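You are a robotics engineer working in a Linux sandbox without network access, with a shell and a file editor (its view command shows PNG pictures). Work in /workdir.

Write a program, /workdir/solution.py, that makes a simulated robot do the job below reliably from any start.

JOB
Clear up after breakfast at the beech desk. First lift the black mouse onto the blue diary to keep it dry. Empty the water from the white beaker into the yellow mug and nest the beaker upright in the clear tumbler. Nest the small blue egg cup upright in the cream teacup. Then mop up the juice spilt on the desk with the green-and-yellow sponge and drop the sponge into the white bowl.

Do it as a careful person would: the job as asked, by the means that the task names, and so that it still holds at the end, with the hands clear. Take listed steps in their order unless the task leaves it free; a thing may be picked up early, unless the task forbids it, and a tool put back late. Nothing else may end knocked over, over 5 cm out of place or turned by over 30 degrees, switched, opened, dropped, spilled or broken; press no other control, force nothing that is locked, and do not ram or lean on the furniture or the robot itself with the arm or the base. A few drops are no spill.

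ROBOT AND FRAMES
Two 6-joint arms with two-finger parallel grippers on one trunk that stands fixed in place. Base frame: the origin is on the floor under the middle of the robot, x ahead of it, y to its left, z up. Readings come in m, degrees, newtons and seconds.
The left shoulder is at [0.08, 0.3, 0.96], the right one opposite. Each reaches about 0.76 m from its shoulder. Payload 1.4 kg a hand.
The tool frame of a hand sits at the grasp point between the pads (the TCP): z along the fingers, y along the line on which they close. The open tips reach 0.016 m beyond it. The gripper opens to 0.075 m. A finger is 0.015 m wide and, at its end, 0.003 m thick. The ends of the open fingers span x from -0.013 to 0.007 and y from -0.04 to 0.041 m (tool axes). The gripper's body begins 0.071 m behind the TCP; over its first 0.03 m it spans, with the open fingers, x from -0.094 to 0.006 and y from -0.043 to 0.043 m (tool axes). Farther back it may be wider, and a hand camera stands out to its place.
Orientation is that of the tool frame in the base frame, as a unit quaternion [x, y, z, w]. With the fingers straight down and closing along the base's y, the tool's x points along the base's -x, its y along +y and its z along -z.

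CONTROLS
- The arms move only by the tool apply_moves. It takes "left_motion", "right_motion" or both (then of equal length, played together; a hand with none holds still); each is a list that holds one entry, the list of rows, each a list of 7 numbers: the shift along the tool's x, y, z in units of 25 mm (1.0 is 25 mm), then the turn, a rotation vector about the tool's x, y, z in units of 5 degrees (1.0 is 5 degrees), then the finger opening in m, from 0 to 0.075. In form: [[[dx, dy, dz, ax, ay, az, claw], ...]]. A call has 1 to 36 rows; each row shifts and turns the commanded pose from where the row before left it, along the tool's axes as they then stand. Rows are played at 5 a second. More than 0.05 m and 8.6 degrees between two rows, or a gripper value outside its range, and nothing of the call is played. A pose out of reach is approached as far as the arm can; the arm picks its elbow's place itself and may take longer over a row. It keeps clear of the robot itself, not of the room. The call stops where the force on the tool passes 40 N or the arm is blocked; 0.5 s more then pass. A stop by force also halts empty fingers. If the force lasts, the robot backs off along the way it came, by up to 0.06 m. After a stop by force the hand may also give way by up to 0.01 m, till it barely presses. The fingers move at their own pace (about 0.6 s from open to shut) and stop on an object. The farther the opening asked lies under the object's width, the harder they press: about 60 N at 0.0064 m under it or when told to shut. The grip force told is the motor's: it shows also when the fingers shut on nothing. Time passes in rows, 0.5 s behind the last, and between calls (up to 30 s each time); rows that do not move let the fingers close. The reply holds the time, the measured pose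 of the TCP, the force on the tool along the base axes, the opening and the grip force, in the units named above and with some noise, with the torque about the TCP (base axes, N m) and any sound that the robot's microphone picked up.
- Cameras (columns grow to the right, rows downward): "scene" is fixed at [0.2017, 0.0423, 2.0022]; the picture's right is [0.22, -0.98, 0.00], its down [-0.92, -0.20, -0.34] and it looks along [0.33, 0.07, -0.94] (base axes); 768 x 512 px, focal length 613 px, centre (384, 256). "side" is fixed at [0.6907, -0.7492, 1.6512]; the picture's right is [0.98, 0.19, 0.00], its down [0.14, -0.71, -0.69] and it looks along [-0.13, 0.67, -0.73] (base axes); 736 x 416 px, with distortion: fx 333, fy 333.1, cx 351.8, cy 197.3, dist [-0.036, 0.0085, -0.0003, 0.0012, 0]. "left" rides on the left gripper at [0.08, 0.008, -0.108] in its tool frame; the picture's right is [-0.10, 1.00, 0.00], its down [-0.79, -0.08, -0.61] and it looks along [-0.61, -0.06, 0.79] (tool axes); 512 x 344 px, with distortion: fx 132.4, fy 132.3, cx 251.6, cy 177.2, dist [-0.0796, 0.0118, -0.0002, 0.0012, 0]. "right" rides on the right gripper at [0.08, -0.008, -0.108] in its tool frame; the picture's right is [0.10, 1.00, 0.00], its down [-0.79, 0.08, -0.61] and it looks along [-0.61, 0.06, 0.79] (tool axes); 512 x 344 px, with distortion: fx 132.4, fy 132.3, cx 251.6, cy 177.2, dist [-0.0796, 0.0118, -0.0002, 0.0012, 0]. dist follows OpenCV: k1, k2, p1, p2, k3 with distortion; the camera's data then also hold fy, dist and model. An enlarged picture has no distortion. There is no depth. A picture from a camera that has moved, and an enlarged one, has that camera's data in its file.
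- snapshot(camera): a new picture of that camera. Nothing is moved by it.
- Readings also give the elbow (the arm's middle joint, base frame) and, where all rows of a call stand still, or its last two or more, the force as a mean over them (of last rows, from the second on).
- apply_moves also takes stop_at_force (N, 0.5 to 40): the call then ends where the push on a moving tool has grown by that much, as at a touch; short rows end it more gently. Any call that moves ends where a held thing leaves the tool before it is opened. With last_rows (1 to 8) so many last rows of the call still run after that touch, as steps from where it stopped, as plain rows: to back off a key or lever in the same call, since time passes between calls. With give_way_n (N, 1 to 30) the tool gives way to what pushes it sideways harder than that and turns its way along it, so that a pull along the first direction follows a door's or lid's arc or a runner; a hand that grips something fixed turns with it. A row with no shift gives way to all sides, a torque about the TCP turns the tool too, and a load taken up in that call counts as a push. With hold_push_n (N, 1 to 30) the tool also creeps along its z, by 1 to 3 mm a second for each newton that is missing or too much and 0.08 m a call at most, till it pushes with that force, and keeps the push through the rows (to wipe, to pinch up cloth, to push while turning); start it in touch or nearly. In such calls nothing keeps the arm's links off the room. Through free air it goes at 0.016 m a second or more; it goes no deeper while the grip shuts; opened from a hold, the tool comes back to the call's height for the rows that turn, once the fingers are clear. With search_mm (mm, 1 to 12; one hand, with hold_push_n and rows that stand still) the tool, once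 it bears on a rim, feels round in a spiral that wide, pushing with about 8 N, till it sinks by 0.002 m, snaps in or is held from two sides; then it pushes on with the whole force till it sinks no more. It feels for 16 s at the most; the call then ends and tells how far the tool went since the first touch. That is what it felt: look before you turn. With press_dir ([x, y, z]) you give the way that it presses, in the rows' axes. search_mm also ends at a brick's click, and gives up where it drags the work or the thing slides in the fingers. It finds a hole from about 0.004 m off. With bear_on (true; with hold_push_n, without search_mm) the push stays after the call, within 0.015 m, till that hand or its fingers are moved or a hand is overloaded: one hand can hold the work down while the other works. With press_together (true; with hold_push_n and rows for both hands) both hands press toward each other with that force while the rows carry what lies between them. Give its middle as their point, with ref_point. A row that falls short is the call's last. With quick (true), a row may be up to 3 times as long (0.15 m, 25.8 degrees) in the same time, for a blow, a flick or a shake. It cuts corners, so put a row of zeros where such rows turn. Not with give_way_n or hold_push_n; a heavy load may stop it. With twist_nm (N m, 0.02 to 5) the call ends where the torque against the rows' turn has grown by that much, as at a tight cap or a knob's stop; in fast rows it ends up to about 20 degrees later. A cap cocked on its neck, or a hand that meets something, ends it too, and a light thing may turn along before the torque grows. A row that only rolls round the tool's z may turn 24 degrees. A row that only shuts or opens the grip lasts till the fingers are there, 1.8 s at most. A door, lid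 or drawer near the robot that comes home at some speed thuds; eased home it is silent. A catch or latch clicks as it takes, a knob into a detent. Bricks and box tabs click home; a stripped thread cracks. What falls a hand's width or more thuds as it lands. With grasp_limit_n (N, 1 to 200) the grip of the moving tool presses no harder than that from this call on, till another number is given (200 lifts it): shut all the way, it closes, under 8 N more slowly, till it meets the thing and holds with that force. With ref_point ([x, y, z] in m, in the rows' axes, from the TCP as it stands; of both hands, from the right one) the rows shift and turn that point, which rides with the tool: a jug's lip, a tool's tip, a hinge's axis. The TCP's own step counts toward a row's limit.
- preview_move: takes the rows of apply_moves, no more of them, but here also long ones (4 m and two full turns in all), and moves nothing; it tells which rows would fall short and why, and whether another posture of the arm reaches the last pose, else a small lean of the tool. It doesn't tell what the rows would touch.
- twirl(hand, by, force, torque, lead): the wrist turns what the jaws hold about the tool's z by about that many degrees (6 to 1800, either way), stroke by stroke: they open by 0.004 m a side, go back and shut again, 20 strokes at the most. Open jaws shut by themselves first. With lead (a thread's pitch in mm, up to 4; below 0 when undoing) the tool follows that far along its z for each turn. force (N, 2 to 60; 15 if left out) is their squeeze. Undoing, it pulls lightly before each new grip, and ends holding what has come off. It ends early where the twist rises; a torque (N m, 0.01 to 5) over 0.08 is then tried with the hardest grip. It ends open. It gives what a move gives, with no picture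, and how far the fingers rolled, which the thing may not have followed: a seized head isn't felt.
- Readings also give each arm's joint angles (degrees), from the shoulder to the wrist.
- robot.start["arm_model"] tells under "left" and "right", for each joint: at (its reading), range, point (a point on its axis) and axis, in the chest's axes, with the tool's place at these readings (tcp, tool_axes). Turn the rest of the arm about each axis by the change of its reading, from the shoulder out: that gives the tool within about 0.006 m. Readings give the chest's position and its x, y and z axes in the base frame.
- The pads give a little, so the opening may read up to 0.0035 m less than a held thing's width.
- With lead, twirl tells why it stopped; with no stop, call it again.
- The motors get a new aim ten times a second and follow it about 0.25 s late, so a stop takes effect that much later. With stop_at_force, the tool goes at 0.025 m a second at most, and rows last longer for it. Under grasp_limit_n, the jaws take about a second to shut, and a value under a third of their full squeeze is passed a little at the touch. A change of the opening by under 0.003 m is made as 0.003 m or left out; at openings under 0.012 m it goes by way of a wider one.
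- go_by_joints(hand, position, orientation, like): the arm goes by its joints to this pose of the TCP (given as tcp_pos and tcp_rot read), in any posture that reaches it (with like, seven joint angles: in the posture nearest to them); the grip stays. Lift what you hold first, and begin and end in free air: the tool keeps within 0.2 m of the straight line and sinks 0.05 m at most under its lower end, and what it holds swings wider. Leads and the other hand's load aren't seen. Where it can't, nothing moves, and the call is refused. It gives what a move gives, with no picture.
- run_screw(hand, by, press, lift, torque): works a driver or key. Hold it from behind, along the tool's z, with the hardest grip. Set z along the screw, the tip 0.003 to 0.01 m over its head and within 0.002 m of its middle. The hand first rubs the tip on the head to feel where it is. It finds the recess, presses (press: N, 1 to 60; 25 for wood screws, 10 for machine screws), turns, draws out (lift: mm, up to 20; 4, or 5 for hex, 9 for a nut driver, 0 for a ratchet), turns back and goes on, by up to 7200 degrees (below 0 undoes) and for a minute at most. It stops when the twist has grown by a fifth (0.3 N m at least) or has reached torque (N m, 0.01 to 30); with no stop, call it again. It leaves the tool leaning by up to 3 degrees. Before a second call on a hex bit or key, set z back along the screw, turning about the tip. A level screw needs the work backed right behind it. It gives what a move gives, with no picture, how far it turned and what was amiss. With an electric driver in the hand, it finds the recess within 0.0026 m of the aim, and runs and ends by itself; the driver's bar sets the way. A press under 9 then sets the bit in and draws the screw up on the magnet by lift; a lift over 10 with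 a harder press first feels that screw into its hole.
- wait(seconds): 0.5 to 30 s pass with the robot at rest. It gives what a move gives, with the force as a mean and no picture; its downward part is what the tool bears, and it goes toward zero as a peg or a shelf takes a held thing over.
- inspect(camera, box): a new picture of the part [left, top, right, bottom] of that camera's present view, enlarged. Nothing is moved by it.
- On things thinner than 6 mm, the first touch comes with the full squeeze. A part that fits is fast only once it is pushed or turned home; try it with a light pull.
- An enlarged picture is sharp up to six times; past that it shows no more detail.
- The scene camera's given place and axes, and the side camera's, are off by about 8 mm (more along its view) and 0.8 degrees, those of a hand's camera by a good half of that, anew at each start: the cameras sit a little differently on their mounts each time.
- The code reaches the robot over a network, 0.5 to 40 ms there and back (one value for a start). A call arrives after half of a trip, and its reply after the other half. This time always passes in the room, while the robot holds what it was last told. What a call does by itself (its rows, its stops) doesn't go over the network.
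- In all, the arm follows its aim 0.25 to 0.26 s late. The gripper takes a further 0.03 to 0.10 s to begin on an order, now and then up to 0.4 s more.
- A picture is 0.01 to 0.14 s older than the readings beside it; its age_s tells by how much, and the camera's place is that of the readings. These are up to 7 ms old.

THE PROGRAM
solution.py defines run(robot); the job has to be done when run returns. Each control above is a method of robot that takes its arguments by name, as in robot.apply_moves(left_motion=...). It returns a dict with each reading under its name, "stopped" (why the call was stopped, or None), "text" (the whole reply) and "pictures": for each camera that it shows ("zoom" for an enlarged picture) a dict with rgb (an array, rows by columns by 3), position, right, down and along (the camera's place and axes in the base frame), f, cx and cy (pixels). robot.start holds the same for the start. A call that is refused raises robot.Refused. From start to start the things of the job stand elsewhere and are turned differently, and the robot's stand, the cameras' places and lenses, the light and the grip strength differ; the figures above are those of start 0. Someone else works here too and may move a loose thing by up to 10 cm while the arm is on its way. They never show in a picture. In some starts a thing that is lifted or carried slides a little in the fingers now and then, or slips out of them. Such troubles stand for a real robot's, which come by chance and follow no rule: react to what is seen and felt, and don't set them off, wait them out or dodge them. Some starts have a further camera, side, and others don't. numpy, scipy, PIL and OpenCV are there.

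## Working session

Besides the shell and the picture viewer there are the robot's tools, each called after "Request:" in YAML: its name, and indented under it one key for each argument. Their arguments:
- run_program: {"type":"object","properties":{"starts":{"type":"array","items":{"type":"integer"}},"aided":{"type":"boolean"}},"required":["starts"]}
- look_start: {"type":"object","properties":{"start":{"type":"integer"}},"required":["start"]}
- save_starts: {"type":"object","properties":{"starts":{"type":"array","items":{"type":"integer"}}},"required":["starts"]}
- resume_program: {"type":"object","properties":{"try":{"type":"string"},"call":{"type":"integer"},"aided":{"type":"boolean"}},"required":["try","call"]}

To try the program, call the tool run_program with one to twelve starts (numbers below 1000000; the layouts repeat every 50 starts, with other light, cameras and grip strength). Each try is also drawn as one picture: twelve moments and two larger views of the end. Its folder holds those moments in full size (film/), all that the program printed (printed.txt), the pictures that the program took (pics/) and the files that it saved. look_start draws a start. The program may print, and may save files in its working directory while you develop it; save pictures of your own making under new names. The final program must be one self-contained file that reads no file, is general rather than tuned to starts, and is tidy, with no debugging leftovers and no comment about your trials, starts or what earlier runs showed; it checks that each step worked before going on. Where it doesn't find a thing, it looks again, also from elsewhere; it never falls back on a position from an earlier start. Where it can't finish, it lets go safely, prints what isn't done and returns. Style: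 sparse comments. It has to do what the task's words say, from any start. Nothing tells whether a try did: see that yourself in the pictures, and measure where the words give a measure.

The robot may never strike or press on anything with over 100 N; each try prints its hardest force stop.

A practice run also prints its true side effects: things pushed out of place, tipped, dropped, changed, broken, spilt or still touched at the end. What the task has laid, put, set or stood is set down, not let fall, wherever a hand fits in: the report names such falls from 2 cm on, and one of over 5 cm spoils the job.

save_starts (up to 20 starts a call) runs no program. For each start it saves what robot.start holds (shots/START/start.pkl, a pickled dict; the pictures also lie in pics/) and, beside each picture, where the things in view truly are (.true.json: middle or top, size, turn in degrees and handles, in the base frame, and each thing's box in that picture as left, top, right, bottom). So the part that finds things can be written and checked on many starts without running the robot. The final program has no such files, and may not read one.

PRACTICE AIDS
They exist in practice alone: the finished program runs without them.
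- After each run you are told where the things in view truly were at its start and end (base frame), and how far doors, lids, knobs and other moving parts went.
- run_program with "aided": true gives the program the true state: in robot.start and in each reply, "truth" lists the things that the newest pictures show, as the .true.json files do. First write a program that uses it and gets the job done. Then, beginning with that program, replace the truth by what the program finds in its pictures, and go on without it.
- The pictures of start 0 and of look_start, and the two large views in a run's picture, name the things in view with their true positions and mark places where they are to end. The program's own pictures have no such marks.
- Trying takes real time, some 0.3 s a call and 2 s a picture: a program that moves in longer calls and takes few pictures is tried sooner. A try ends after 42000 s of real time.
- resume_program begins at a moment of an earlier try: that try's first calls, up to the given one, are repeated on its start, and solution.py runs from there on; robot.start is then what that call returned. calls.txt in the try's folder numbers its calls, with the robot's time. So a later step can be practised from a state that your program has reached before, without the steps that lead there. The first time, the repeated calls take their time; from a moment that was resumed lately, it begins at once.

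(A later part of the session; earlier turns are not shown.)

Request:
run_program:
  starts: [40,41,42,43,44,45,46,47,48,49]
  aided: false

```text
start 40: the program ran to its end; ended at 239 s after 191 calls; force stops 0; side effects: none; picture: runs/029_start40/film.png
truly, at the start (base frame, m): computer mouse middle [0.639, -0.35, 0.81], turned 86.0 degrees; diary middle [0.525, -0.487, 0.8], turned 2.0 degrees; tape water cup middle [0.622, 0.067, 0.835], turned 19.0 degrees; mug middle [0.6, -0.082, 0.837], turned -111.0 degrees; tumbler middle [0.62, 0.163, 0.836], turned -93.0 degrees; egg cup middle [0.487, -0.338, 0.821], turned -106.0 degrees; teacup middle [0.628, -0.234, 0.821], turned 74.0 degrees; sponge middle [0.656, 0.291, 0.806]; cereal bowl middle [0.582, 0.498, 0.824], turned 38.0 degrees; audio lead middle [0.726, -0.401, 0.792]; keyboard minus key middle [0.751, -0.233, 0.82], slid to -0.0 (shut 0.0, open 0.002); keyboard plus key middle [0.751, -0.193, 0.82], slid to -0.0 (shut 0.0, open 0.002); keyboard right key middle [0.779, -0.233, 0.82], slid to -0.0 (shut 0.0, open 0.002); keyboard left key middle [0.779, -0.193, 0.82], slid to -0.0 (shut 0.0, open 0.002); memory stick dock middle [0.76, 0.48, 0.802], turned -90.0 degrees; keyboard key y middle [0.768, 0.116, 0.817], slid to -0.0 (shut 0.0, open 0.002)
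truly, at the end (base frame, m): computer mouse middle [0.537, -0.486, 0.83], turned 88.0 degrees; diary middle [0.525, -0.487, 0.8], turned 2.0 degrees; tape water cup middle [0.623, 0.161, 0.847], turned 11.0 degrees; mug middle [0.6, -0.082, 0.837], turned -111.0 degrees; tumbler middle [0.62, 0.163, 0.836], turned -93.0 degrees; egg cup middle [0.626, -0.246, 0.828], turned -131.0 degrees; teacup middle [0.628, -0.234, 0.821], turned 74.0 degrees; sponge middle [0.582, 0.498, 0.83]; cereal bowl middle [0.582, 0.498, 0.824], turned 38.0 degrees
truly, parts that move: keyboard minus key slides from 0 (shut) to 2 (open) mm: -0 at the start, -0 to -0 on the way, -0 at the end; keyboard plus key slides from 0 (shut) to 2 (open) mm: -0 at the start, -0 to -0 on the way, -0 at the end; keyboard right key slides from 0 (shut) to 2 (open) mm: -0 at the start, -0 to -0 on the way, -0 at the end; keyboard left key slides from 0 (shut) to 2 (open) mm: -0 at the start, -0 to -0 on the way, -0 at the end; keyboard key y slides from 0 (shut) to 2 (open) mm: -0 at the start, -0 to -0 on the way, -0 at the end; keyboard down key slides from 0 (shut) to 2 (open) mm: -0 at the start, -0 to -0 on the way, -0 at the end; keyboard up key slides from 0 (shut) to 2 (open) mm: -0 at the start, -0 to -0 on the way, -0 at the end; keyboard key x slides from 0 (shut) to 2 (open) mm: -0 at the start, -0 to -0 on the way, -0 at the end
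All done.

start 41: the program ran to its end; ended at 288 s after 220 calls; force stops 0; side effects: none; picture: runs/029_start41/film.png
truly, at the start (base frame, m): computer mouse middle [0.603, -0.291, 0.81], turned -25.0 degrees; diary middle [0.525, -0.487, 0.8], turned 2.0 degrees; tape water cup middle [0.654, -0.069, 0.835], turned -30.0 degrees; mug middle [0.531, -0.016, 0.837], turned 121.0 degrees; tumbler middle [0.642, 0.173, 0.836], turned 145.0 degrees; egg cup middle [0.487, -0.312, 0.821], turned 79.0 degrees; teacup middle [0.515, -0.167, 0.821], turned 176.0 degrees; sponge middle [0.719, 0.33, 0.806]; cereal bowl middle [0.61, 0.529, 0.824], turned -43.0 degrees; audio lead middle [0.726, -0.401, 0.792]; keyboard minus key middle [0.751, -0.233, 0.82], slid to -0.0 (shut 0.0, open 0.002); keyboard plus key middle [0.751, -0.193, 0.82], slid to -0.0 (shut 0.0, open 0.002); keyboard right key middle [0.779, -0.233, 0.82], slid to -0.0 (shut 0.0, open 0.002); keyboard left key middle [0.779, -0.193, 0.82], slid to -0.0 (shut 0.0, open 0.002); memory stick dock middle [0.76, 0.48, 0.802], turned -90.0 degrees; keyboard down key middle [0.807, -0.233, 0.82], slid to -0.0 (shut 0.0, open 0.002)
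truly, at the end (base frame, m): computer mouse middle [0.534, -0.491, 0.83], turned -92.0 degrees; diary middle [0.525, -0.487, 0.8], turned 11.0 degrees; tape water cup middle [0.645, 0.172, 0.847], turned 7.0 degrees; mug middle [0.531, -0.016, 0.837], turned 121.0 degrees; tumbler middle [0.642, 0.173, 0.836], turned 145.0 degrees; egg cup middle [0.527, -0.168, 0.828], turned 99.0 degrees; teacup middle [0.515, -0.167, 0.821], turned 176.0 degrees; sponge middle [0.613, 0.53, 0.831]; cereal bowl middle [0.61, 0.529, 0.824], turned -43.0 degrees
truly, parts that move: keyboard minus key slides from 0 (shut) to 2 (open) mm: -0 at the start, -0 to -0 on the way, -0 at the end; keyboard plus key slides from 0 (shut) to 2 (open) mm: -0 at the start, -0 to -0 on the way, -0 at the end; keyboard right key slides from 0 (shut) to 2 (open) mm: -0 at the start, -0 to -0 on the way, -0 at the end; keyboard left key slides from 0 (shut) to 2 (open) mm: -0 at the start, -0 to -0 on the way, -0 at the end; keyboard down key slides from 0 (shut) to 2 (open) mm: -0 at the start, -0 to -0 on the way, -0 at the end; keyboard up key slides from 0 (shut) to 2 (open) mm: -0 at the start, -0 to -0 on the way, -0 at the end; keyboard key y slides from 0 (shut) to 2 (open) mm: -0 at the start, -0 to -0 on the way, -0 at the end; keyboard key x slides from 0 (shut) to 2 (open) mm: -0 at the start, -0 to -0 on the way, -0 at the end
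All done.

start 42: the program ran to its end; ended at 313 s after 246 calls; force stops 0; side effects: egg cup tipped; picture: runs/029_start42/film.png
truly, at the start (base frame, m): computer mouse middle [0.677, -0.307, 0.81], turned -74.0 degrees; diary middle [0.575, -0.437, 0.8], turned 2.0 degrees; tape water cup middle [0.562, 0.134, 0.835], turned -32.0 degrees; mug middle [0.572, -0.029, 0.837], turned -75.0 degrees; tumbler middle [0.708, 0.202, 0.836], turned -173.0 degrees; egg cup middle [0.535, -0.242, 0.821], turned 48.0 degrees; teacup middle [0.678, -0.168, 0.821], turned -94.0 degrees; sponge middle [0.743, 0.332, 0.806]; cereal bowl middle [0.597, 0.482, 0.824], turned -63.0 degrees; audio lead middle [0.776, -0.351, 0.792]; keyboard minus key middle [0.801, -0.183, 0.82], slid to -0.0 (shut 0.0, open 0.002); keyboard plus key middle [0.801, -0.143, 0.82], slid to -0.0 (shut 0.0, open 0.002); keyboard key y middle [0.818, 0.166, 0.817], slid to -0.0 (shut 0.0, open 0.002)
truly, at the end (base frame, m): computer mouse middle [0.583, -0.438, 0.83], turned -91.0 degrees; diary middle [0.575, -0.437, 0.8], turned 6.0 degrees; tape water cup middle [0.711, 0.202, 0.847], turned -19.0 degrees; mug middle [0.572, -0.029, 0.837], turned -75.0 degrees; tumbler middle [0.708, 0.202, 0.836], turned -173.0 degrees; egg cup middle [0.613, -0.21, 0.813], turned 107.0 degrees; teacup middle [0.678, -0.168, 0.821], turned -94.0 degrees; sponge middle [0.598, 0.484, 0.831]; cereal bowl middle [0.597, 0.482, 0.824], turned -63.0 degrees
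truly, parts that move: keyboard minus key slides from 0 (shut) to 2 (open) mm: -0 at the start, -0 to -0 on the way, -0 at the end; keyboard plus key slides from 0 (shut) to 2 (open) mm: -0 at the start, -0 to -0 on the way, -0 at the end; keyboard key y slides from 0 (shut) to 2 (open) mm: -0 at the start, -0 to -0 on the way, -0 at the end; keyboard key x slides from 0 (shut) to 2 (open) mm: -0 at the start, -0 to -0 on the way, -0 at the end; keyboard key c slides from 0 (shut) to 2 (open) mm: -0 at the start, -0 to -0 on the way, -0 at the end; keyboard space key slides from 0 (shut) to 2 (open) mm: -0 at the start, -0 to -0 on the way, -0 at the end; keyboard key a slides from 0 (shut) to 2 (open) mm: -0 at the start, -0 to -0 on the way, -0 at the end; keyboard key s slides from 0 (shut) to 2 (open) mm: -0 at the start, -0 to -0 on the way, -0 at the end
Not done: the egg cup is not on or in the teacup (the egg cup is not to be seen)

start 43: the program ran to its end; ended at 235 s after 179 calls; force stops 0; side effects: none; picture: runs/029_start43/film.png
truly, at the start (base frame, m): computer mouse middle [0.621, -0.281, 0.81], turned -76.0 degrees; diary middle [0.525, -0.437, 0.8], turned 2.0 degrees; tape water cup middle [0.495, 0.093, 0.835], turned 161.0 degrees; mug middle [0.624, -0.002, 0.837], turned -156.0 degrees; tumbler middle [0.623, 0.129, 0.836], turned -159.0 degrees; egg cup middle [0.497, -0.279, 0.821], turned 35.0 degrees; teacup middle [0.575, -0.151, 0.821], turned -125.0 degrees; sponge middle [0.645, 0.304, 0.806]; cereal bowl middle [0.589, 0.553, 0.824], turned -59.0 degrees; audio lead middle [0.726, -0.351, 0.792]; keyboard minus key middle [0.751, -0.183, 0.82], slid to -0.0 (shut 0.0, open 0.002); keyboard plus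 key middle [0.751, -0.143, 0.82], slid to -0.0 (shut 0.0, open 0.002); keyboard key y middle [0.768, 0.166, 0.817], slid to -0.0 (shut 0.0, open 0.002); keyboard right key middle [0.779, -0.183, 0.82], slid to -0.0 (shut 0.0, open 0.002); keyboard key x middle [0.768, 0.146, 0.817], slid to -0.0 (shut 0.0, open 0.002); keyboard space key middle [0.743, 0.082, 0.818], slid to -0.0 (shut 0.0, open 0.002)
truly, at the end (base frame, m): computer mouse middle [0.539, -0.437, 0.83], turned -90.0 degrees; diary middle [0.525, -0.437, 0.8], turned 5.0 degrees; tape water cup middle [0.627, 0.13, 0.847], turned 161.0 degrees; mug middle [0.624, -0.002, 0.837], turned -156.0 degrees; tumbler middle [0.623, 0.129, 0.836], turned -159.0 degrees; egg cup middle [0.582, -0.141, 0.828], turned 49.0 degrees; teacup middle [0.575, -0.151, 0.821], turned -125.0 degrees; sponge middle [0.589, 0.553, 0.83]; cereal bowl middle [0.589, 0.553, 0.824], turned -59.0 degrees
truly, parts that move: keyboard minus key slides from 0 (shut) to 2 (open) mm: -0 at the start, -0 to -0 on the way, -0 at the end; keyboard plus key slides from 0 (shut) to 2 (open) mm: -0 at the start, -0 to -0 on the way, -0 at the end; keyboard key y slides from 0 (shut) to 2 (open) mm: -0 at the start, -0 to -0 on the way, -0 at the end; keyboard right key slides from 0 (shut) to 2 (open) mm: -0 at the start, -0 to -0 on the way, -0 at the end; keyboard key x slides from 0 (shut) to 2 (open) mm: -0 at the start, -0 to -0 on the way, -0 at the end; keyboard space key slides from 0 (shut) to 2 (open) mm: -0 at the start, -0 to -0 on the way, -0 at the end; keyboard left key slides from 0 (shut) to 2 (open) mm: -0 at the start, -0 to -0 on the way, -0 at the end; keyboard down key slides from 0 (shut) to 2 (open) mm: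 -0 at the start, -0 to -0 on the way, -0 at the end
All done.

start 44: the program ran to its end; ended at 292 s after 217 calls; force stops 0; side effects: none; picture: runs/029_start44/film.png
truly, at the start (base frame, m): computer mouse middle [0.662, -0.225, 0.81], turned -173.0 degrees; diary middle [0.525, -0.387, 0.8], turned 2.0 degrees; tape water cup middle [0.658, 0.156, 0.835], turned 65.0 degrees; mug middle [0.624, 0.017, 0.837], turned 23.0 degrees; tumbler middle [0.68, 0.322, 0.836], turned 67.0 degrees; egg cup middle [0.501, -0.235, 0.821], turned 32.0 degrees; teacup middle [0.531, -0.124, 0.821], turned 85.0 degrees; sponge middle [0.651, 0.457, 0.806]; cereal bowl middle [0.575, 0.646, 0.824], turned 84.0 degrees; audio lead middle [0.726, -0.301, 0.792]; keyboard key y middle [0.768, 0.216, 0.817], slid to -0.0 (shut 0.0, open 0.002); keyboard space key middle [0.743, 0.132, 0.818], slid to -0.0 (shut 0.0, open 0.002); keyboard key x middle [0.768, 0.196, 0.817], slid to -0.0 (shut 0.0, open 0.002); keyboard key c middle [0.768, 0.177, 0.818], slid to -0.0 (shut 0.0, open 0.002); keyboard minus key middle [0.751, -0.133, 0.82], slid to -0.0 (shut 0.0, open 0.002); keyboard key v middle [0.768, 0.157, 0.818], slid to -0.0 (shut 0.0, open 0.002)
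truly, at the end (base frame, m): computer mouse middle [0.538, -0.387, 0.83], turned 90.0 degrees; diary middle [0.525, -0.387, 0.8], turned 5.0 degrees; tape water cup middle [0.684, 0.321, 0.847], turned 78.0 degrees; mug middle [0.624, 0.017, 0.837], turned 23.0 degrees; tumbler middle [0.68, 0.322, 0.836], turned 67.0 degrees; egg cup middle [0.53, -0.137, 0.828], turned 39.0 degrees; teacup middle [0.531, -0.124, 0.821], turned 85.0 degrees; sponge middle [0.578, 0.647, 0.831]; cereal bowl middle [0.575, 0.646, 0.824], turned 84.0 degrees; audio lead middle [0.724, -0.3, 0.792]
truly, parts that move: keyboard key y slides from 0 (shut) to 2 (open) mm: -0 at the start, -0 to -0 on the way, -0 at the end; keyboard space key slides from 0 (shut) to 2 (open) mm: -0 at the start, -0 to -0 on the way, -0 at the end; keyboard key x slides from 0 (shut) to 2 (open) mm: -0 at the start, -0 to -0 on the way, -0 at the end; keyboard key c slides from 0 (shut) to 2 (open) mm: -0 at the start, -0 to -0 on the way, -0 at the end; keyboard minus key slides from 0 (shut) to 2 (open) mm: -0 at the start, -0 to -0 on the way, -0 at the end; keyboard key v slides from 0 (shut) to 2 (open) mm: -0 at the start, -0 to -0 on the way, -0 at the end; keyboard plus key slides from 0 (shut) to 2 (open) mm: -0 at the start, -0 to -0 on the way, -0 at the end; keyboard right key slides from 0 (shut) to 2 (open) mm: -0 at the start, -0 to -0 on the way, -0 at the end
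All done.

start 45: the program ran to its end; ended at 283 s after 217 calls; force stops 0; side effects: none; picture: runs/029_start45/film.png
truly, at the start (base frame, m): computer mouse middle [0.64, -0.352, 0.81], turned -88.0 degrees; diary middle [0.525, -0.487, 0.8], turned 2.0 degrees; tape water cup middle [0.66, 0.056, 0.835], turned 66.0 degrees; mug middle [0.613, -0.077, 0.837], turned 83.0 degrees; tumbler middle [0.528, 0.097, 0.836], turned 167.0 degrees; egg cup middle [0.51, -0.385, 0.821], turned 166.0 degrees; teacup middle [0.635, -0.223, 0.821], turned 167.0 degrees; sponge middle [0.671, 0.285, 0.806]; cereal bowl middle [0.569, 0.519, 0.824], turned 164.0 degrees; audio lead middle [0.726, -0.401, 0.792]; keyboard minus key middle [0.751, -0.233, 0.82], slid to -0.0 (shut 0.0, open 0.002); keyboard plus key middle [0.751, -0.193, 0.82], slid to -0.0 (shut 0.0, open 0.002); keyboard right key middle [0.779, -0.233, 0.82], slid to -0.0 (shut 0.0, open 0.002); keyboard left key middle [0.779, -0.193, 0.82], slid to -0.0 (shut 0.0, open 0.002); memory stick dock middle [0.76, 0.48, 0.802], turned -90.0 degrees; keyboard down key middle [0.807, -0.233, 0.82], slid to -0.0 (shut 0.0, open 0.002)
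truly, at the end (base frame, m): computer mouse middle [0.535, -0.487, 0.83], turned -92.0 degrees; diary middle [0.525, -0.487, 0.8], turned 3.0 degrees; tape water cup middle [0.528, 0.1, 0.847], turned 60.0 degrees; mug middle [0.613, -0.077, 0.837], turned 83.0 degrees; tumbler middle [0.528, 0.097, 0.836], turned 167.0 degrees; egg cup middle [0.647, -0.226, 0.828], turned -176.0 degrees; teacup middle [0.635, -0.223, 0.821], turned 167.0 degrees; sponge middle [0.571, 0.52, 0.831]; cereal bowl middle [0.569, 0.519, 0.824], turned 164.0 degrees
truly, parts that move: keyboard minus key slides from 0 (shut) to 2 (open) mm: -0 at the start, -0 to -0 on the way, -0 at the end; keyboard plus key slides from 0 (shut) to 2 (open) mm: -0 at the start, -0 to -0 on the way, -0 at the end; keyboard right key slides from 0 (shut) to 2 (open) mm: -0 at the start, -0 to -0 on the way, -0 at the end; keyboard left key slides from 0 (shut) to 2 (open) mm: -0 at the start, -0 to -0 on the way, -0 at the end; keyboard down key slides from 0 (shut) to 2 (open) mm: -0 at the start, -0 to -0 on the way, -0 at the end; keyboard up key slides from 0 (shut) to 2 (open) mm: -0 at the start, -0 to -0 on the way, -0 at the end; keyboard key y slides from 0 (shut) to 2 (open) mm: -0 at the start, -0 to -0 on the way, -0 at the end; keyboard key x slides from 0 (shut) to 2 (open) mm: -0 at the start, -0 to -0 on the way, -0 at the end
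All done.

start 46: the program ran to its end; ended at 369 s after 275 calls; force stops 0; side effects: none; picture: runs/029_start46/film.png
truly, at the start (base frame, m): computer mouse middle [0.591, -0.233, 0.81], turned 154.0 degrees; diary middle [0.525, -0.437, 0.8], turned 2.0 degrees; tape water cup middle [0.653, 0.148, 0.835], turned -157.0 degrees; mug middle [0.516, 0.071, 0.837], turned -148.0 degrees; tumbler middle [0.514, 0.214, 0.836], turned -89.0 degrees; egg cup middle [0.485, -0.199, 0.821], turned 162.0 degrees; teacup middle [0.583, -0.051, 0.821], turned 2.0 degrees; sponge middle [0.676, 0.28, 0.806]; cereal bowl middle [0.525, 0.543, 0.824], turned 89.0 degrees; audio lead middle [0.726, -0.351, 0.792]; keyboard minus key middle [0.751, -0.183, 0.82], slid to -0.0 (shut 0.0, open 0.002); keyboard plus key middle [0.751, -0.143, 0.82], slid to -0.0 (shut 0.0, open 0.002); keyboard key y middle [0.768, 0.166, 0.817], slid to -0.0 (shut 0.0, open 0.002); keyboard right key middle [0.779, -0.183, 0.82], slid to -0.0 (shut 0.0, open 0.002); keyboard key x middle [0.768, 0.146, 0.817], slid to -0.0 (shut 0.0, open 0.002); keyboard space key middle [0.743, 0.082, 0.818], slid to -0.0 (shut 0.0, open 0.002)
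truly, at the end (base frame, m): computer mouse middle [0.538, -0.439, 0.83], turned 94.0 degrees; diary middle [0.525, -0.437, 0.8], turned 8.0 degrees; tape water cup middle [0.518, 0.214, 0.847], turned -114.0 degrees; mug middle [0.516, 0.071, 0.837], turned -148.0 degrees; tumbler middle [0.514, 0.214, 0.836], turned -89.0 degrees; egg cup middle [0.571, -0.051, 0.828], turned 172.0 degrees; teacup middle [0.582, -0.051, 0.821], turned 2.0 degrees; sponge middle [0.525, 0.542, 0.83]; cereal bowl middle [0.525, 0.543, 0.824], turned 89.0 degrees
truly, parts that move: keyboard minus key slides from 0 (shut) to 2 (open) mm: -0 at the start, -0 to -0 on the way, -0 at the end; keyboard plus key slides from 0 (shut) to 2 (open) mm: -0 at the start, -0 to -0 on the way, -0 at the end; keyboard key y slides from 0 (shut) to 2 (open) mm: -0 at the start, -0 to -0 on the way, -0 at the end; keyboard right key slides from 0 (shut) to 2 (open) mm: -0 at the start, -0 to -0 on the way, -0 at the end; keyboard key x slides from 0 (shut) to 2 (open) mm: -0 at the start, -0 to -0 on the way, -0 at the end; keyboard space key slides from 0 (shut) to 2 (open) mm: -0 at the start, -0 to -0 on the way, -0 at the end; keyboard left key slides from 0 (shut) to 2 (open) mm: -0 at the start, -0 to -0 on the way, -0 at the end; keyboard down key slides from 0 (shut) to 2 (open) mm: -0 at the start, -0 to -0 on the way, -0 at the end
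All done.

start 47: the program ran to its end; ended at 300 s after 228 calls; force stops 0; side effects: none; picture: runs/029_start47/film.png
truly, at the start (base frame, m): computer mouse middle [0.602, -0.26, 0.81], turned -179.0 degrees; diary middle [0.525, -0.387, 0.8], turned 2.0 degrees; tape water cup middle [0.662, 0.071, 0.835], turned -166.0 degrees; mug middle [0.522, 0.053, 0.837], turned -45.0 degrees; tumbler middle [0.647, 0.257, 0.836], turned -74.0 degrees; egg cup middle [0.523, -0.243, 0.821], turned 64.0 degrees; teacup middle [0.507, -0.12, 0.821], turned 92.0 degrees; sponge middle [0.711, 0.385, 0.806]; cereal bowl middle [0.618, 0.576, 0.824], turned 159.0 degrees; audio lead middle [0.726, -0.301, 0.792]; keyboard key y middle [0.768, 0.216, 0.817], slid to -0.0 (shut 0.0, open 0.002); keyboard space key middle [0.743, 0.132, 0.818], slid to -0.0 (shut 0.0, open 0.002); keyboard key x middle [0.768, 0.196, 0.817], slid to -0.0 (shut 0.0, open 0.002); keyboard key c middle [0.768, 0.177, 0.818], slid to -0.0 (shut 0.0, open 0.002); keyboard minus key middle [0.751, -0.133, 0.82], slid to -0.0 (shut 0.0, open 0.002); keyboard key v middle [0.768, 0.157, 0.818], slid to -0.0 (shut 0.0, open 0.002)
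truly, at the end (base frame, m): computer mouse middle [0.536, -0.388, 0.83], turned -90.0 degrees; diary middle [0.525, -0.387, 0.8], turned 5.0 degrees; tape water cup middle [0.65, 0.256, 0.847], turned -144.0 degrees; mug middle [0.559, -0.003, 0.837], turned -48.0 degrees; tumbler middle [0.647, 0.257, 0.836], turned -74.0 degrees; egg cup middle [0.508, -0.132, 0.828], turned 74.0 degrees; teacup middle [0.507, -0.12, 0.821], turned 92.0 degrees; sponge middle [0.62, 0.578, 0.83]; cereal bowl middle [0.618, 0.576, 0.824], turned 159.0 degrees
truly, parts that move: keyboard key y slides from 0 (shut) to 2 (open) mm: -0 at the start, -0 to -0 on the way, -0 at the end; keyboard space key slides from 0 (shut) to 2 (open) mm: -0 at the start, -0 to -0 on the way, -0 at the end; keyboard key x slides from 0 (shut) to 2 (open) mm: -0 at the start, -0 to -0 on the way, -0 at the end; keyboard key c slides from 0 (shut) to 2 (open) mm: -0 at the start, -0 to -0 on the way, -0 at the end; keyboard minus key slides from 0 (shut) to 2 (open) mm: -0 at the start, -0 to -0 on the way, -0 at the end; keyboard key v slides from 0 (shut) to 2 (open) mm: -0 at the start, -0 to -0 on the way, -0 at the end; keyboard plus key slides from 0 (shut) to 2 (open) mm: -0 at the start, -0 to -0 on the way, -0 at the end; keyboard right key slides from 0 (shut) to 2 (open) mm: -0 at the start, -0 to -0 on the way, -0 at the end
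All done.

start 48: the program ran to its end; ended at 260 s after 199 calls; force stops 0; side effects: none; picture: runs/029_start48/film.png
truly, at the start (base frame, m): computer mouse middle [0.64, -0.209, 0.81], turned 175.0 degrees; diary middle [0.525, -0.387, 0.8], turned 2.0 degrees; tape water cup middle [0.653, 0.159, 0.835], turned -13.0 degrees; mug middle [0.536, 0.091, 0.837], turned -76.0 degrees; tumbler middle [0.534, 0.222, 0.836], turned 111.0 degrees; egg cup middle [0.54, -0.283, 0.821], turned 178.0 degrees; teacup middle [0.563, -0.066, 0.821], turned -56.0 degrees; sponge middle [0.686, 0.402, 0.806]; cereal bowl middle [0.579, 0.618, 0.824], turned -79.0 degrees; audio lead middle [0.726, -0.301, 0.792]; keyboard key y middle [0.768, 0.216, 0.817], slid to -0.0 (shut 0.0, open 0.002); keyboard space key middle [0.743, 0.132, 0.818], slid to -0.0 (shut 0.0, open 0.002); keyboard key x middle [0.768, 0.196, 0.817], slid to -0.0 (shut 0.0, open 0.002); keyboard key c middle [0.768, 0.177, 0.818], slid to -0.0 (shut 0.0, open 0.002); keyboard minus key middle [0.751, -0.133, 0.82], slid to -0.0 (shut 0.0, open 0.002); keyboard key v middle [0.768, 0.157, 0.818], slid to -0.0 (shut 0.0, open 0.002)
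truly, at the end (base frame, m): computer mouse middle [0.538, -0.388, 0.83], turned 90.0 degrees; diary middle [0.525, -0.387, 0.8], turned 6.0 degrees; tape water cup middle [0.538, 0.223, 0.847], turned 34.0 degrees; mug middle [0.536, 0.091, 0.837], turned -76.0 degrees; tumbler middle [0.534, 0.222, 0.836], turned 111.0 degrees; egg cup middle [0.557, -0.056, 0.828], turned -161.0 degrees; teacup middle [0.563, -0.066, 0.821], turned -55.0 degrees; sponge middle [0.578, 0.619, 0.83]; cereal bowl middle [0.579, 0.618, 0.824], turned -79.0 degrees
truly, parts that move: keyboard key y slides from 0 (shut) to 2 (open) mm: -0 at the start, -0 to -0 on the way, -0 at the end; keyboard space key slides from 0 (shut) to 2 (open) mm: -0 at the start, -0 to -0 on the way, -0 at the end; keyboard key x slides from 0 (shut) to 2 (open) mm: -0 at the start, -0 to -0 on the way, -0 at the end; keyboard key c slides from 0 (shut) to 2 (open) mm: -0 at the start, -0 to -0 on the way, -0 at the end; keyboard minus key slides from 0 (shut) to 2 (open) mm: -0 at the start, -0 to -0 on the way, -0 at the end; keyboard key v slides from 0 (shut) to 2 (open) mm: -0 at the start, -0 to -0 on the way, -0 at the end; keyboard plus key slides from 0 (shut) to 2 (open) mm: -0 at the start, -0 to -0 on the way, -0 at the end; keyboard right key slides from 0 (shut) to 2 (open) mm: -0 at the start, -0 to -0 on the way, -0 at the end
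All done.

start 49: the program ran to its end; ended at 276 s after 215 calls; force stops 0; side effects: none; picture: runs/029_start49/film.png
truly, at the start (base frame, m): computer mouse middle [0.688, -0.282, 0.81], turned -71.0 degrees; diary middle [0.575, -0.437, 0.8], turned 2.0 degrees; tape water cup middle [0.595, 0.11, 0.835], turned 0.0 degrees; mug middle [0.65, -0.047, 0.837], turned -171.0 degrees; tumbler middle [0.605, 0.207, 0.836], turned -83.0 degrees; egg cup middle [0.541, -0.284, 0.821], turned 43.0 degrees; teacup middle [0.59, -0.162, 0.821], turned -90.0 degrees; sponge middle [0.756, 0.392, 0.806]; cereal bowl middle [0.573, 0.587, 0.824], turned 89.0 degrees; audio lead middle [0.776, -0.351, 0.792]; keyboard minus key middle [0.801, -0.183, 0.82], slid to -0.0 (shut 0.0, open 0.002); keyboard plus key middle [0.801, -0.143, 0.82], slid to -0.0 (shut 0.0, open 0.002); keyboard key y middle [0.818, 0.166, 0.817], slid to -0.0 (shut 0.0, open 0.002)
truly, at the end (base frame, m): computer mouse middle [0.58, -0.438, 0.83], turned -90.0 degrees; diary middle [0.575, -0.437, 0.8], turned 5.0 degrees; tape water cup middle [0.608, 0.206, 0.847], turned -36.0 degrees; mug middle [0.65, -0.047, 0.837], turned -171.0 degrees; tumbler middle [0.605, 0.207, 0.836], turned -83.0 degrees; egg cup middle [0.589, -0.15, 0.828], turned 55.0 degrees; teacup middle [0.59, -0.162, 0.821], turned -90.0 degrees; sponge middle [0.576, 0.589, 0.831]; cereal bowl middle [0.573, 0.587, 0.824], turned 89.0 degrees
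truly, parts that move: keyboard minus key slides from 0 (shut) to 2 (open) mm: -0 at the start, -0 to -0 on the way, -0 at the end; keyboard plus key slides from 0 (shut) to 2 (open) mm: -0 at the start, -0 to -0 on the way, -0 at the end; keyboard key y slides from 0 (shut) to 2 (open) mm: -0 at the start, -0 to -0 on the way, -0 at the end; keyboard key x slides from 0 (shut) to 2 (open) mm: -0 at the start, -0 to -0 on the way, -0 at the end; keyboard key c slides from 0 (shut) to 2 (open) mm: -0 at the start, -0 to -0 on the way, -0 at the end; keyboard space key slides from 0 (shut) to 2 (open) mm: -0 at the start, -0 to -0 on the way, -0 at the end; keyboard key a slides from 0 (shut) to 2 (open) mm: -0 at the start, -0 to -0 on the way, -0 at the end; keyboard key s slides from 0 (shut) to 2 (open) mm: -0 at the start, -0 to -0 on the way, -0 at the end
All done.
```

```bash
cd /workdir; cp solution.py /workdir/exp/solution_029.py
export OMP_NUM_THREADS=1; python3 tools/ends.py runs/029_start*; cat runs/029_start42/calls.txt | cut -c1-220 | sed -n 70,150p
```

```text
70 91.4 s apply_moves
71 97.3 s apply_moves
72 99.3 s wait
73 99.3 s inspect
74 103.5 s apply_moves
75 108.1 s apply_moves
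76 108.1 s inspect
77 109.5 s apply_moves
78 109.5 s inspect
79 111.8 s apply_moves
80 111.8 s inspect
81 113.3 s apply_moves
82 114.3 s apply_moves
83 115.4 s apply_moves
84 117.3 s apply_moves
85 120.4 s apply_moves
86 120.4 s snapshot
87 120.4 s inspect
88 120.4 s inspect
89 120.5 s inspect
90 120.5 s inspect
91 120.5 s inspect
92 120.5 s inspect
93 120.5 s inspect
94 125.1 s apply_moves
95 125.1 s inspect
96 126.5 s apply_moves
97 126.5 s inspect
98 128.0 s apply_moves
99 128.0 s inspect
100 129.7 s apply_moves
101 129.7 s inspect
102 130.8 s apply_moves
103 133.8 s apply_moves
104 136.6 s apply_moves
105 136.6 s inspect
106 139.7 s apply_moves
107 140.6 s apply_moves
108 142.1 s apply_moves
109 144.7 s apply_moves
110 144.7 s snapshot
111 144.7 s inspect
112 144.7 s inspect
113 144.7 s inspect
114 144.8 s inspect
115 144.8 s inspect
116 144.8 s inspect
117 144.8 s inspect
118 150.5 s apply_moves
119 150.5 s inspect
120 153.8 s apply_moves
121 156.7 s apply_moves
122 156.7 s inspect
123 160.1 s apply_moves
124 164.9 s apply_moves
125 164.9 s inspect
126 170.3 s apply_moves
127 174.4 s apply_moves
128 174.4 s inspect
129 178.7 s apply_moves
130 183.2 s apply_moves
131 183.2 s inspect
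132 188.1 s apply_moves
133 192.4 s apply_moves
134 192.4 s inspect
135 197.1 s apply_moves
136 197.1 s snapshot
137 197.1 s inspect
138 197.1 s inspect
139 197.1 s inspect
140 197.1 s inspect
141 197.2 s inspect
142 197.2 s inspect
143 197.2 s inspect
144 199.2 s snapshot
145 199.3 s inspect
146 199.3 s inspect
147 199.3 s inspect
148 199.3 s inspect
149 199.3 s inspect
150 199.4 s inspect
```

View /workdir/view/a.png

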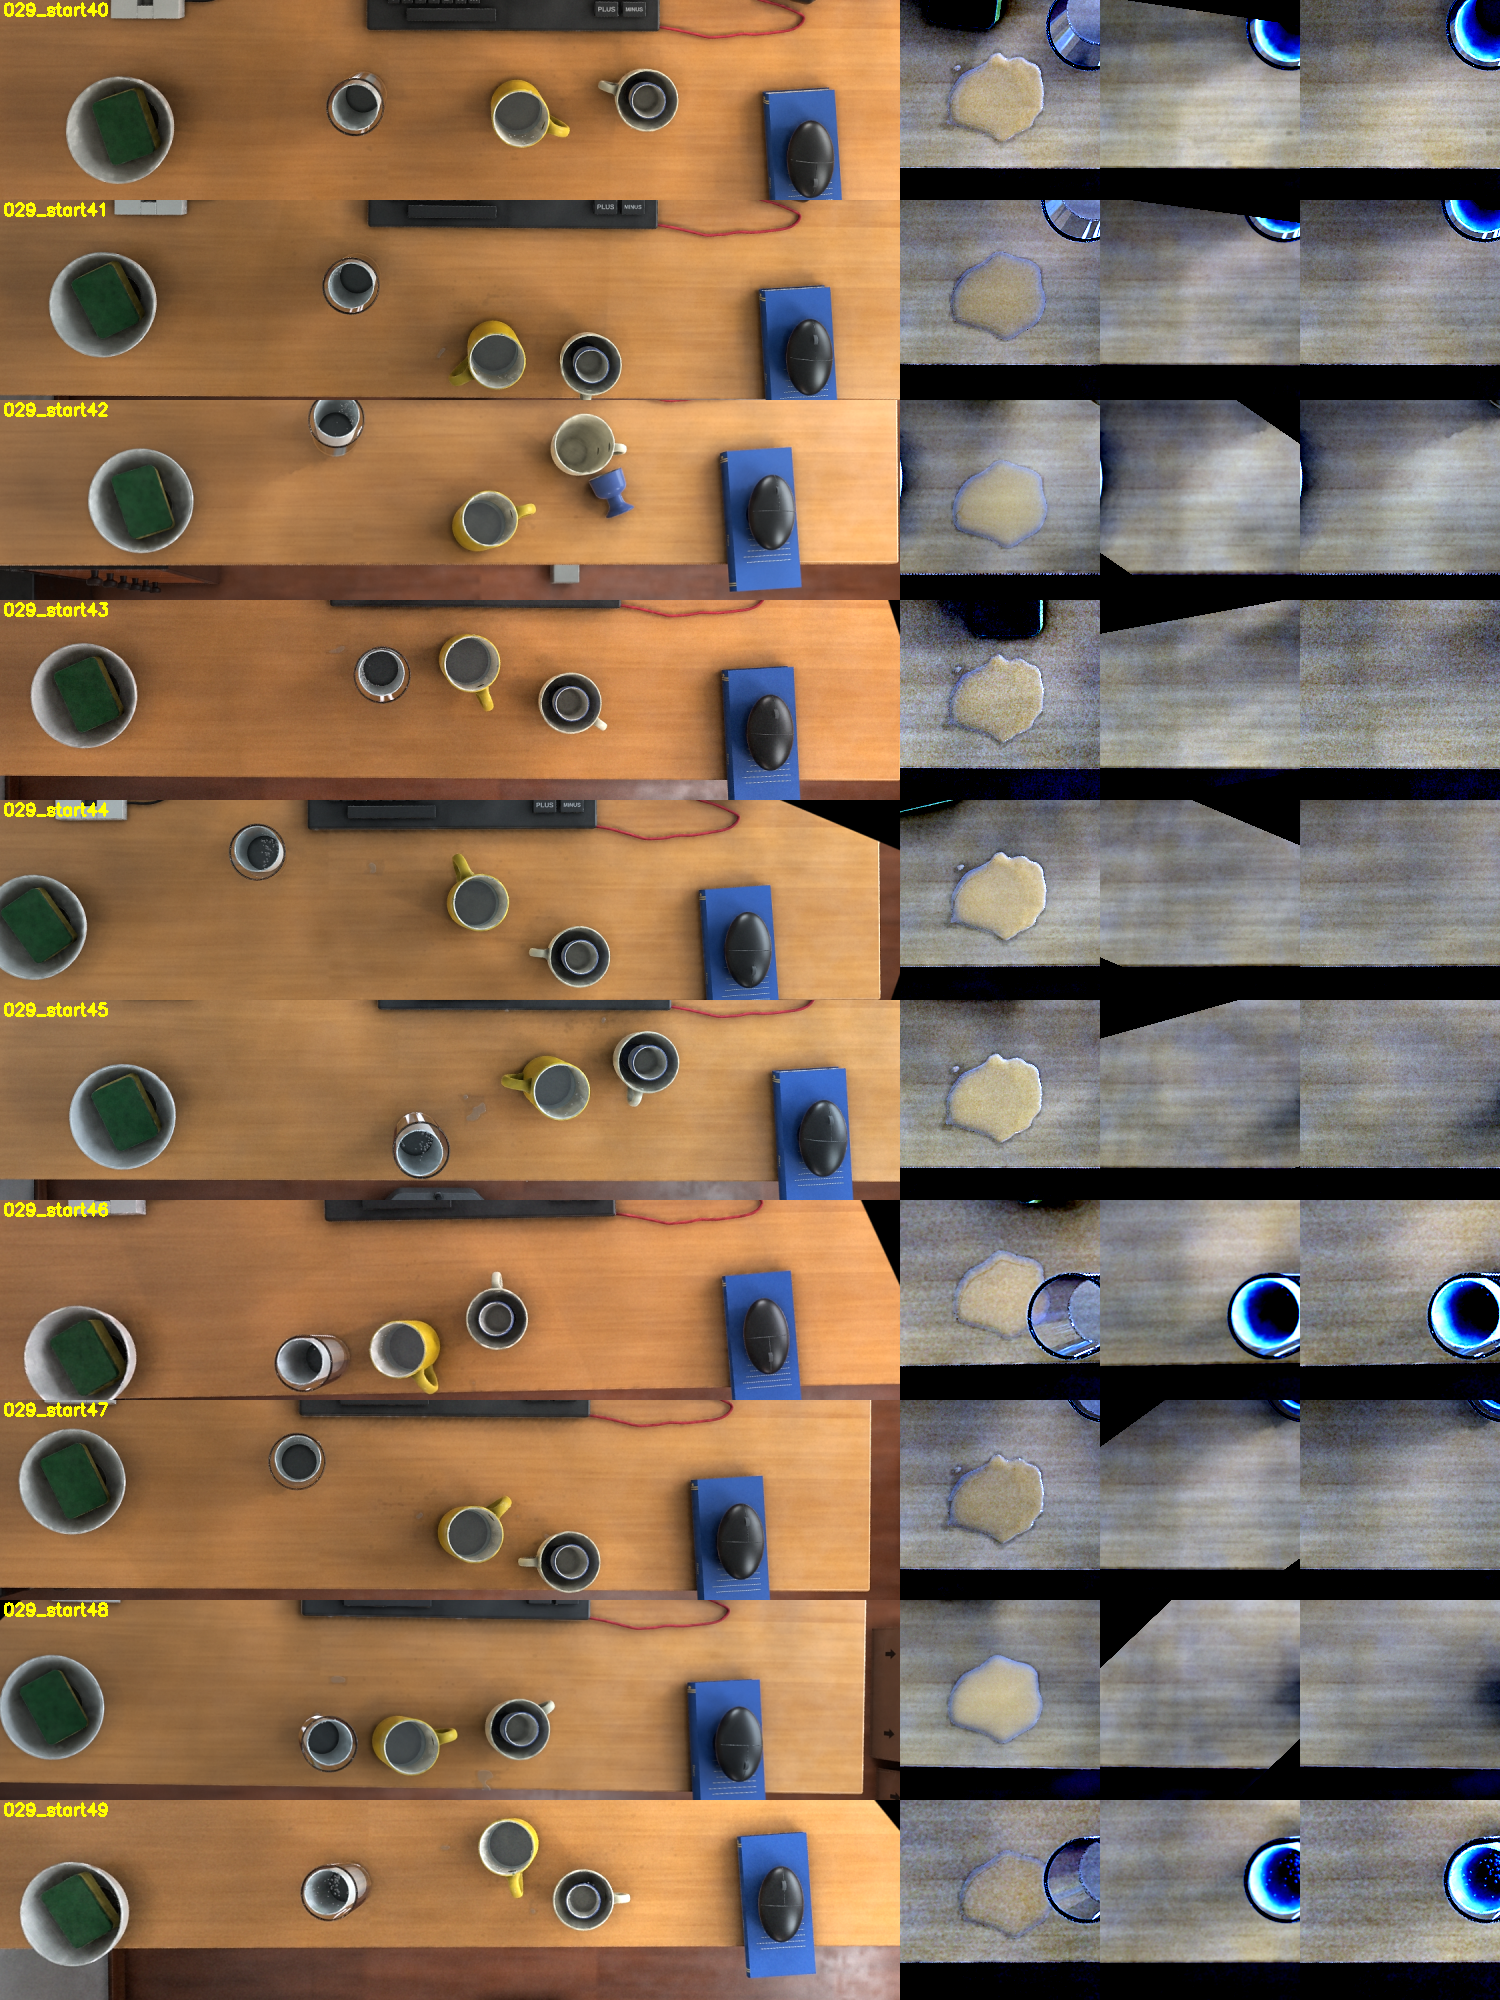

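View /workdir/runs/029_start42/film.png

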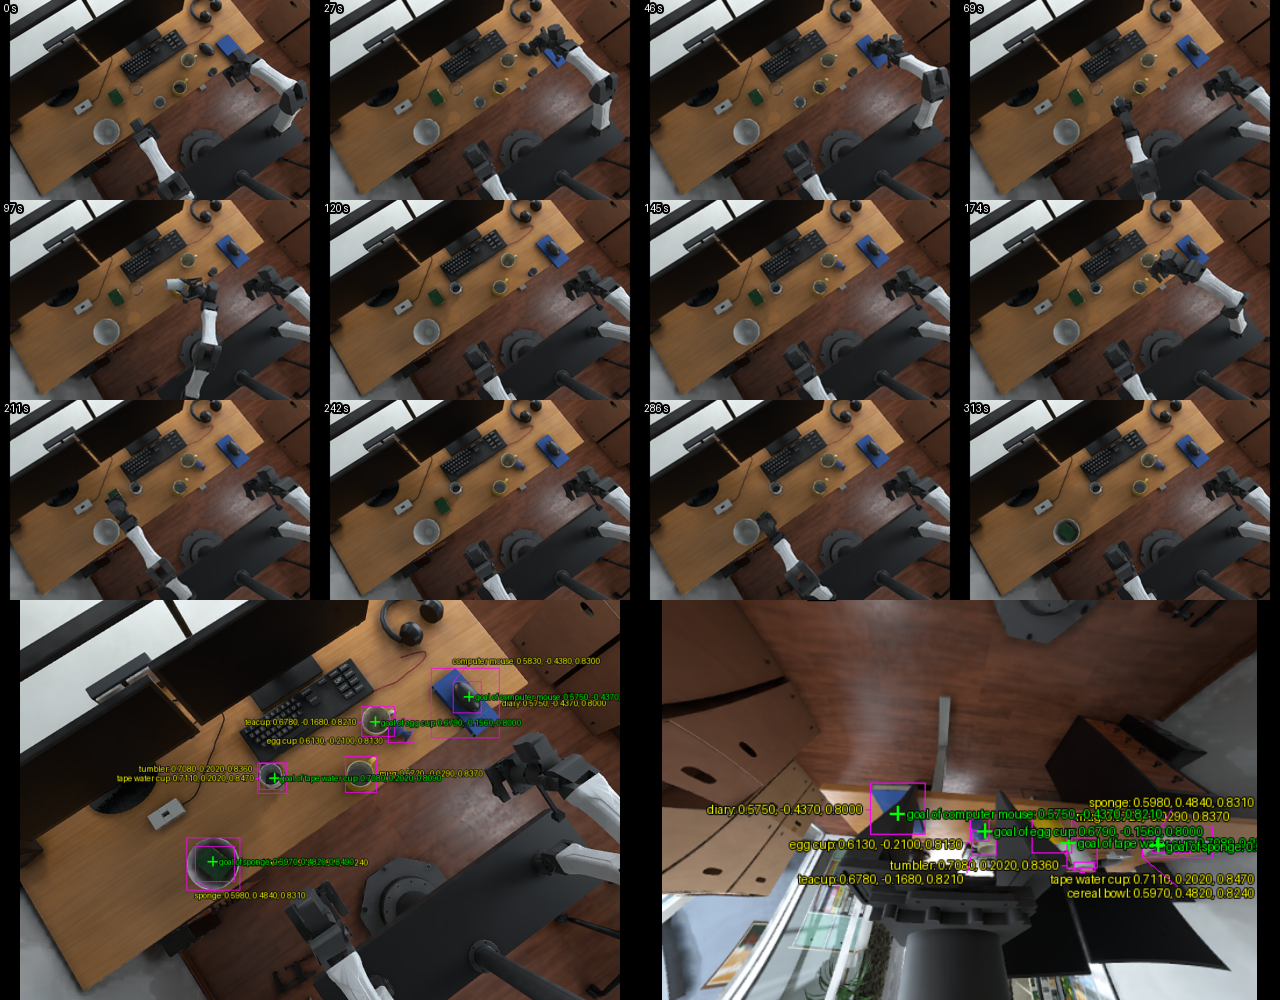

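```bash
cd /workdir; ls runs/029_start42/ ; ls runs/029_start42/pics | grep png | tr '\n' ' '; echo; cat runs/029_start42/printed.txt; ls tools exp; cat tools/slides.py | head -40
```

```text
calls.txt
film
film.png
pics
printed.txt
solution.py
000_left.png 000_right.png 000_scene.png 000_side.png 003_scene.png 004_zoom.png 005_zoom.png 006_zoom.png 007_zoom.png 008_zoom.png 009_zoom.png 010_zoom.png 013_zoom.png 015_zoom.png 019_zoom.png 021_zoom.png 025_zoom.png 027_zoom.png 029_zoom.png 032_zoom.png 036_zoom.png 039_zoom.png 041_zoom.png 043_zoom.png 051_scene.png 052_zoom.png 053_zoom.png 054_zoom.png 055_zoom.png 056_zoom.png 057_zoom.png 058_zoom.png 061_zoom.png 063_zoom.png 065_zoom.png 070_zoom.png 073_zoom.png 075_zoom.png 077_zoom.png 080_zoom.png 086_zoom.png 090_zoom.png 093_zoom.png 095_zoom.png 102_scene.png 103_zoom.png 104_zoom.png 105_zoom.png 106_zoom.png 107_zoom.png 108_zoom.png 109_zoom.png 111_zoom.png 113_zoom.png 116_zoom.png 118_zoom.png 123_zoom.png 129_scene.png 130_zoom.png 131_zoom.png 132_zoom.png 133_zoom.png 134_zoom.png 135_zoom.png 136_zoom.png 138_zoom.png 142_zoom.png 146_zoom.png 150_zoom.png 153_zoom.png 157_zoom.png 159_scene.png 160_zoom.png 161_zoom.png 162_zoom.png 163_zoom.png 164_zoom.png 165_zoom.png 166_zoom.png 167_scene.png 168_zoom.png 169_zoom.png 170_zoom.png 171_zoom.png 172_zoom.png 173_zoom.png 174_zoom.png 177_zoom.png 179_zoom.png 181_zoom.png 183_zoom.png 185_zoom.png 191_scene.png 192_zoom.png 193_zoom.png 194_zoom.png 195_zoom.png 196_zoom.png 197_zoom.png 198_zoom.png 200_zoom.png 202_zoom.png 204_zoom.png 208_scene.png 209_zoom.png 210_zoom.png 211_zoom.png 212_zoom.png 213_zoom.png 214_zoom.png 215_zoom.png 217_zoom.png 219_zoom.png 221_zoom.png 223_zoom.png 225_zoom.png 230_zoom.png 232_zoom.png 234_zoom.png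 241_zoom.png 248_scene.png 249_zoom.png 250_zoom.png 251_zoom.png 252_zoom.png 253_zoom.png 254_zoom.png 255_zoom.png 256_zoom.png 258_zoom.png 260_zoom.png 262_zoom.png 269_scene.png 270_zoom.png 271_zoom.png 272_zoom.png 273_zoom.png 274_zoom.png 275_zoom.png 276_zoom.png 
Not done: the egg cup is not on or in the teacup (the egg cup is not to be seen)
exp:
e1.py
e10.py
e11.py
e2.py
e3.py
e4.py
e5.py
e6.py
e7.py
e8.py
e9.py
pour_t.py
solution_029.py

tools:
after.py
ba.py
brief.sh
cache_surveys.py
disturb.py
ends.py
holds.py
margins.py
margins2.py
mont.py
moved.py
nudges.py
plan_all.py
plan_pour.py
playdata.py
relocate.py
routes.py
slid2.py
slides.py
surveys.py
import re,sys,glob,numpy as np
for d in sys.argv[1:]:
    try: L=open(d+'/log.txt').read().splitlines()
    except: continue
    name=None; last=None; w0=None; stage=''
    for l in L:
        m=re.search(r'== (\w+) (\w+) ?(.*)',l)
        if m:
            stage=m.group(1)
            if stage=='grasp': name=m.group(3).strip(); last=None
        m=re.search(r'grip \w 0.0 -> ([\d.]+)',l)
        if m: w0=float(m.group(1))
        m=re.search(r'held\[([^\]]*)\]\[([^\]]*)\] w([\d.]+)',l)
        if m:
            p=np.array(m.group(1).split(),float); r=np.array(m.group(2).split(),float); w=float(m.group(3))
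            first=last is None
            dp=0 if first else np.linalg.norm(p-last)
            if dp>4 or np.linalg.norm(r)>5 or (w0-w>1.0 and name!='sponge'):
                print(d[5:],l[:6],name,stage,'first' if first else '',p,'dp %.1f'%dp,r,'w %.1f->%.1f'%(w0,w))
                w0=w
            last=p
        if 'left the tool' in l or 'slipped' in l: print(d[5:],l[:6],name,stage,'OUT')
```

```bash
cd /workdir; python3 - <<'EOF'
import cv2,numpy as np
P='runs/029_start42/pics/'
ims=[cv2.imread(P+'%s_zoom.png'%n) for n in ('111','113','116','118','123')]
print([i.shape for i in ims])
ims=[cv2.resize(i,(512,344)) for i in ims]+[np.zeros((344,512,3),np.uint8)]
cv2.imwrite('view/b.png',np.vstack([np.hstack(ims[:3]),np.hstack(ims[3:])]))
EOF
cat exp/e7.py | head -80; sh -c 'python3 tools/slides.py runs/01[1-9]_* runs/02[0-8]_* 2>/dev/null | grep -c .'; python3 tools/slides.py runs/01[1-9]_* runs/02[0-8]_* 2>/dev/null | grep OUT
```

```text
[(346, 512, 3), (346, 512, 3), (346, 512, 3), (346, 512, 3), (346, 512, 3)]
def main(job):
    n=[0]; nd=Job.nudge
    def nudge(j,hand,name,opening,poses):
        n[0]+=1
        if n[0]>8: raise Hopeless('enough')
        t=j.scene.things[name]; log('plan nudge',len(poses),'from',poses[0][0]*1000,'to',poses[-1][0]*1000,hpb(poses[0][1]),hpb(poses[-1][1]))
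        rise=Hand.rise
        def r(h,*a,**k):
            film(j,'n%d'%n[0],t.p,0.13); Hand.rise=rise; return rise(h,*a,**k)
        Hand.rise=r
        try: return nd(j,hand,name,opening,poses)
        finally: Hand.rise=rise
    Job.nudge=nudge
    ez=Job.easiest
    def easiest(j,scene,name,*a,**k):
        r=ez(j,scene,name,*a,**k); log('easiest',name,'%.1f'%r[0],'grip' if r[1] else 'nudge',r[3].name); return r
    Job.easiest=easiest
    po=Job.pour
    def pour(j,hand,plan): log('pour plan',plan); return po(j,hand,plan)
    Job.pour=pour
    job.run()
172
015_start4  125.5 egg cup grasp OUT
017_start10   97.5 beaker put OUT
017_start23  142.3 beaker pour OUT
018_start39   44.0 beaker pour OUT
018_start39   65.6 beaker grasp OUT
018_start39   74.8 beaker grasp OUT
019_start23  126.4 None  OUT
022_start132   71.1 beaker pour OUT
024_start62   74.9 beaker pour OUT
025_start131   93.7 beaker pour OUT
025_start62  138.5 egg cup put OUT
027_start107   40.1 beaker grasp OUT
```

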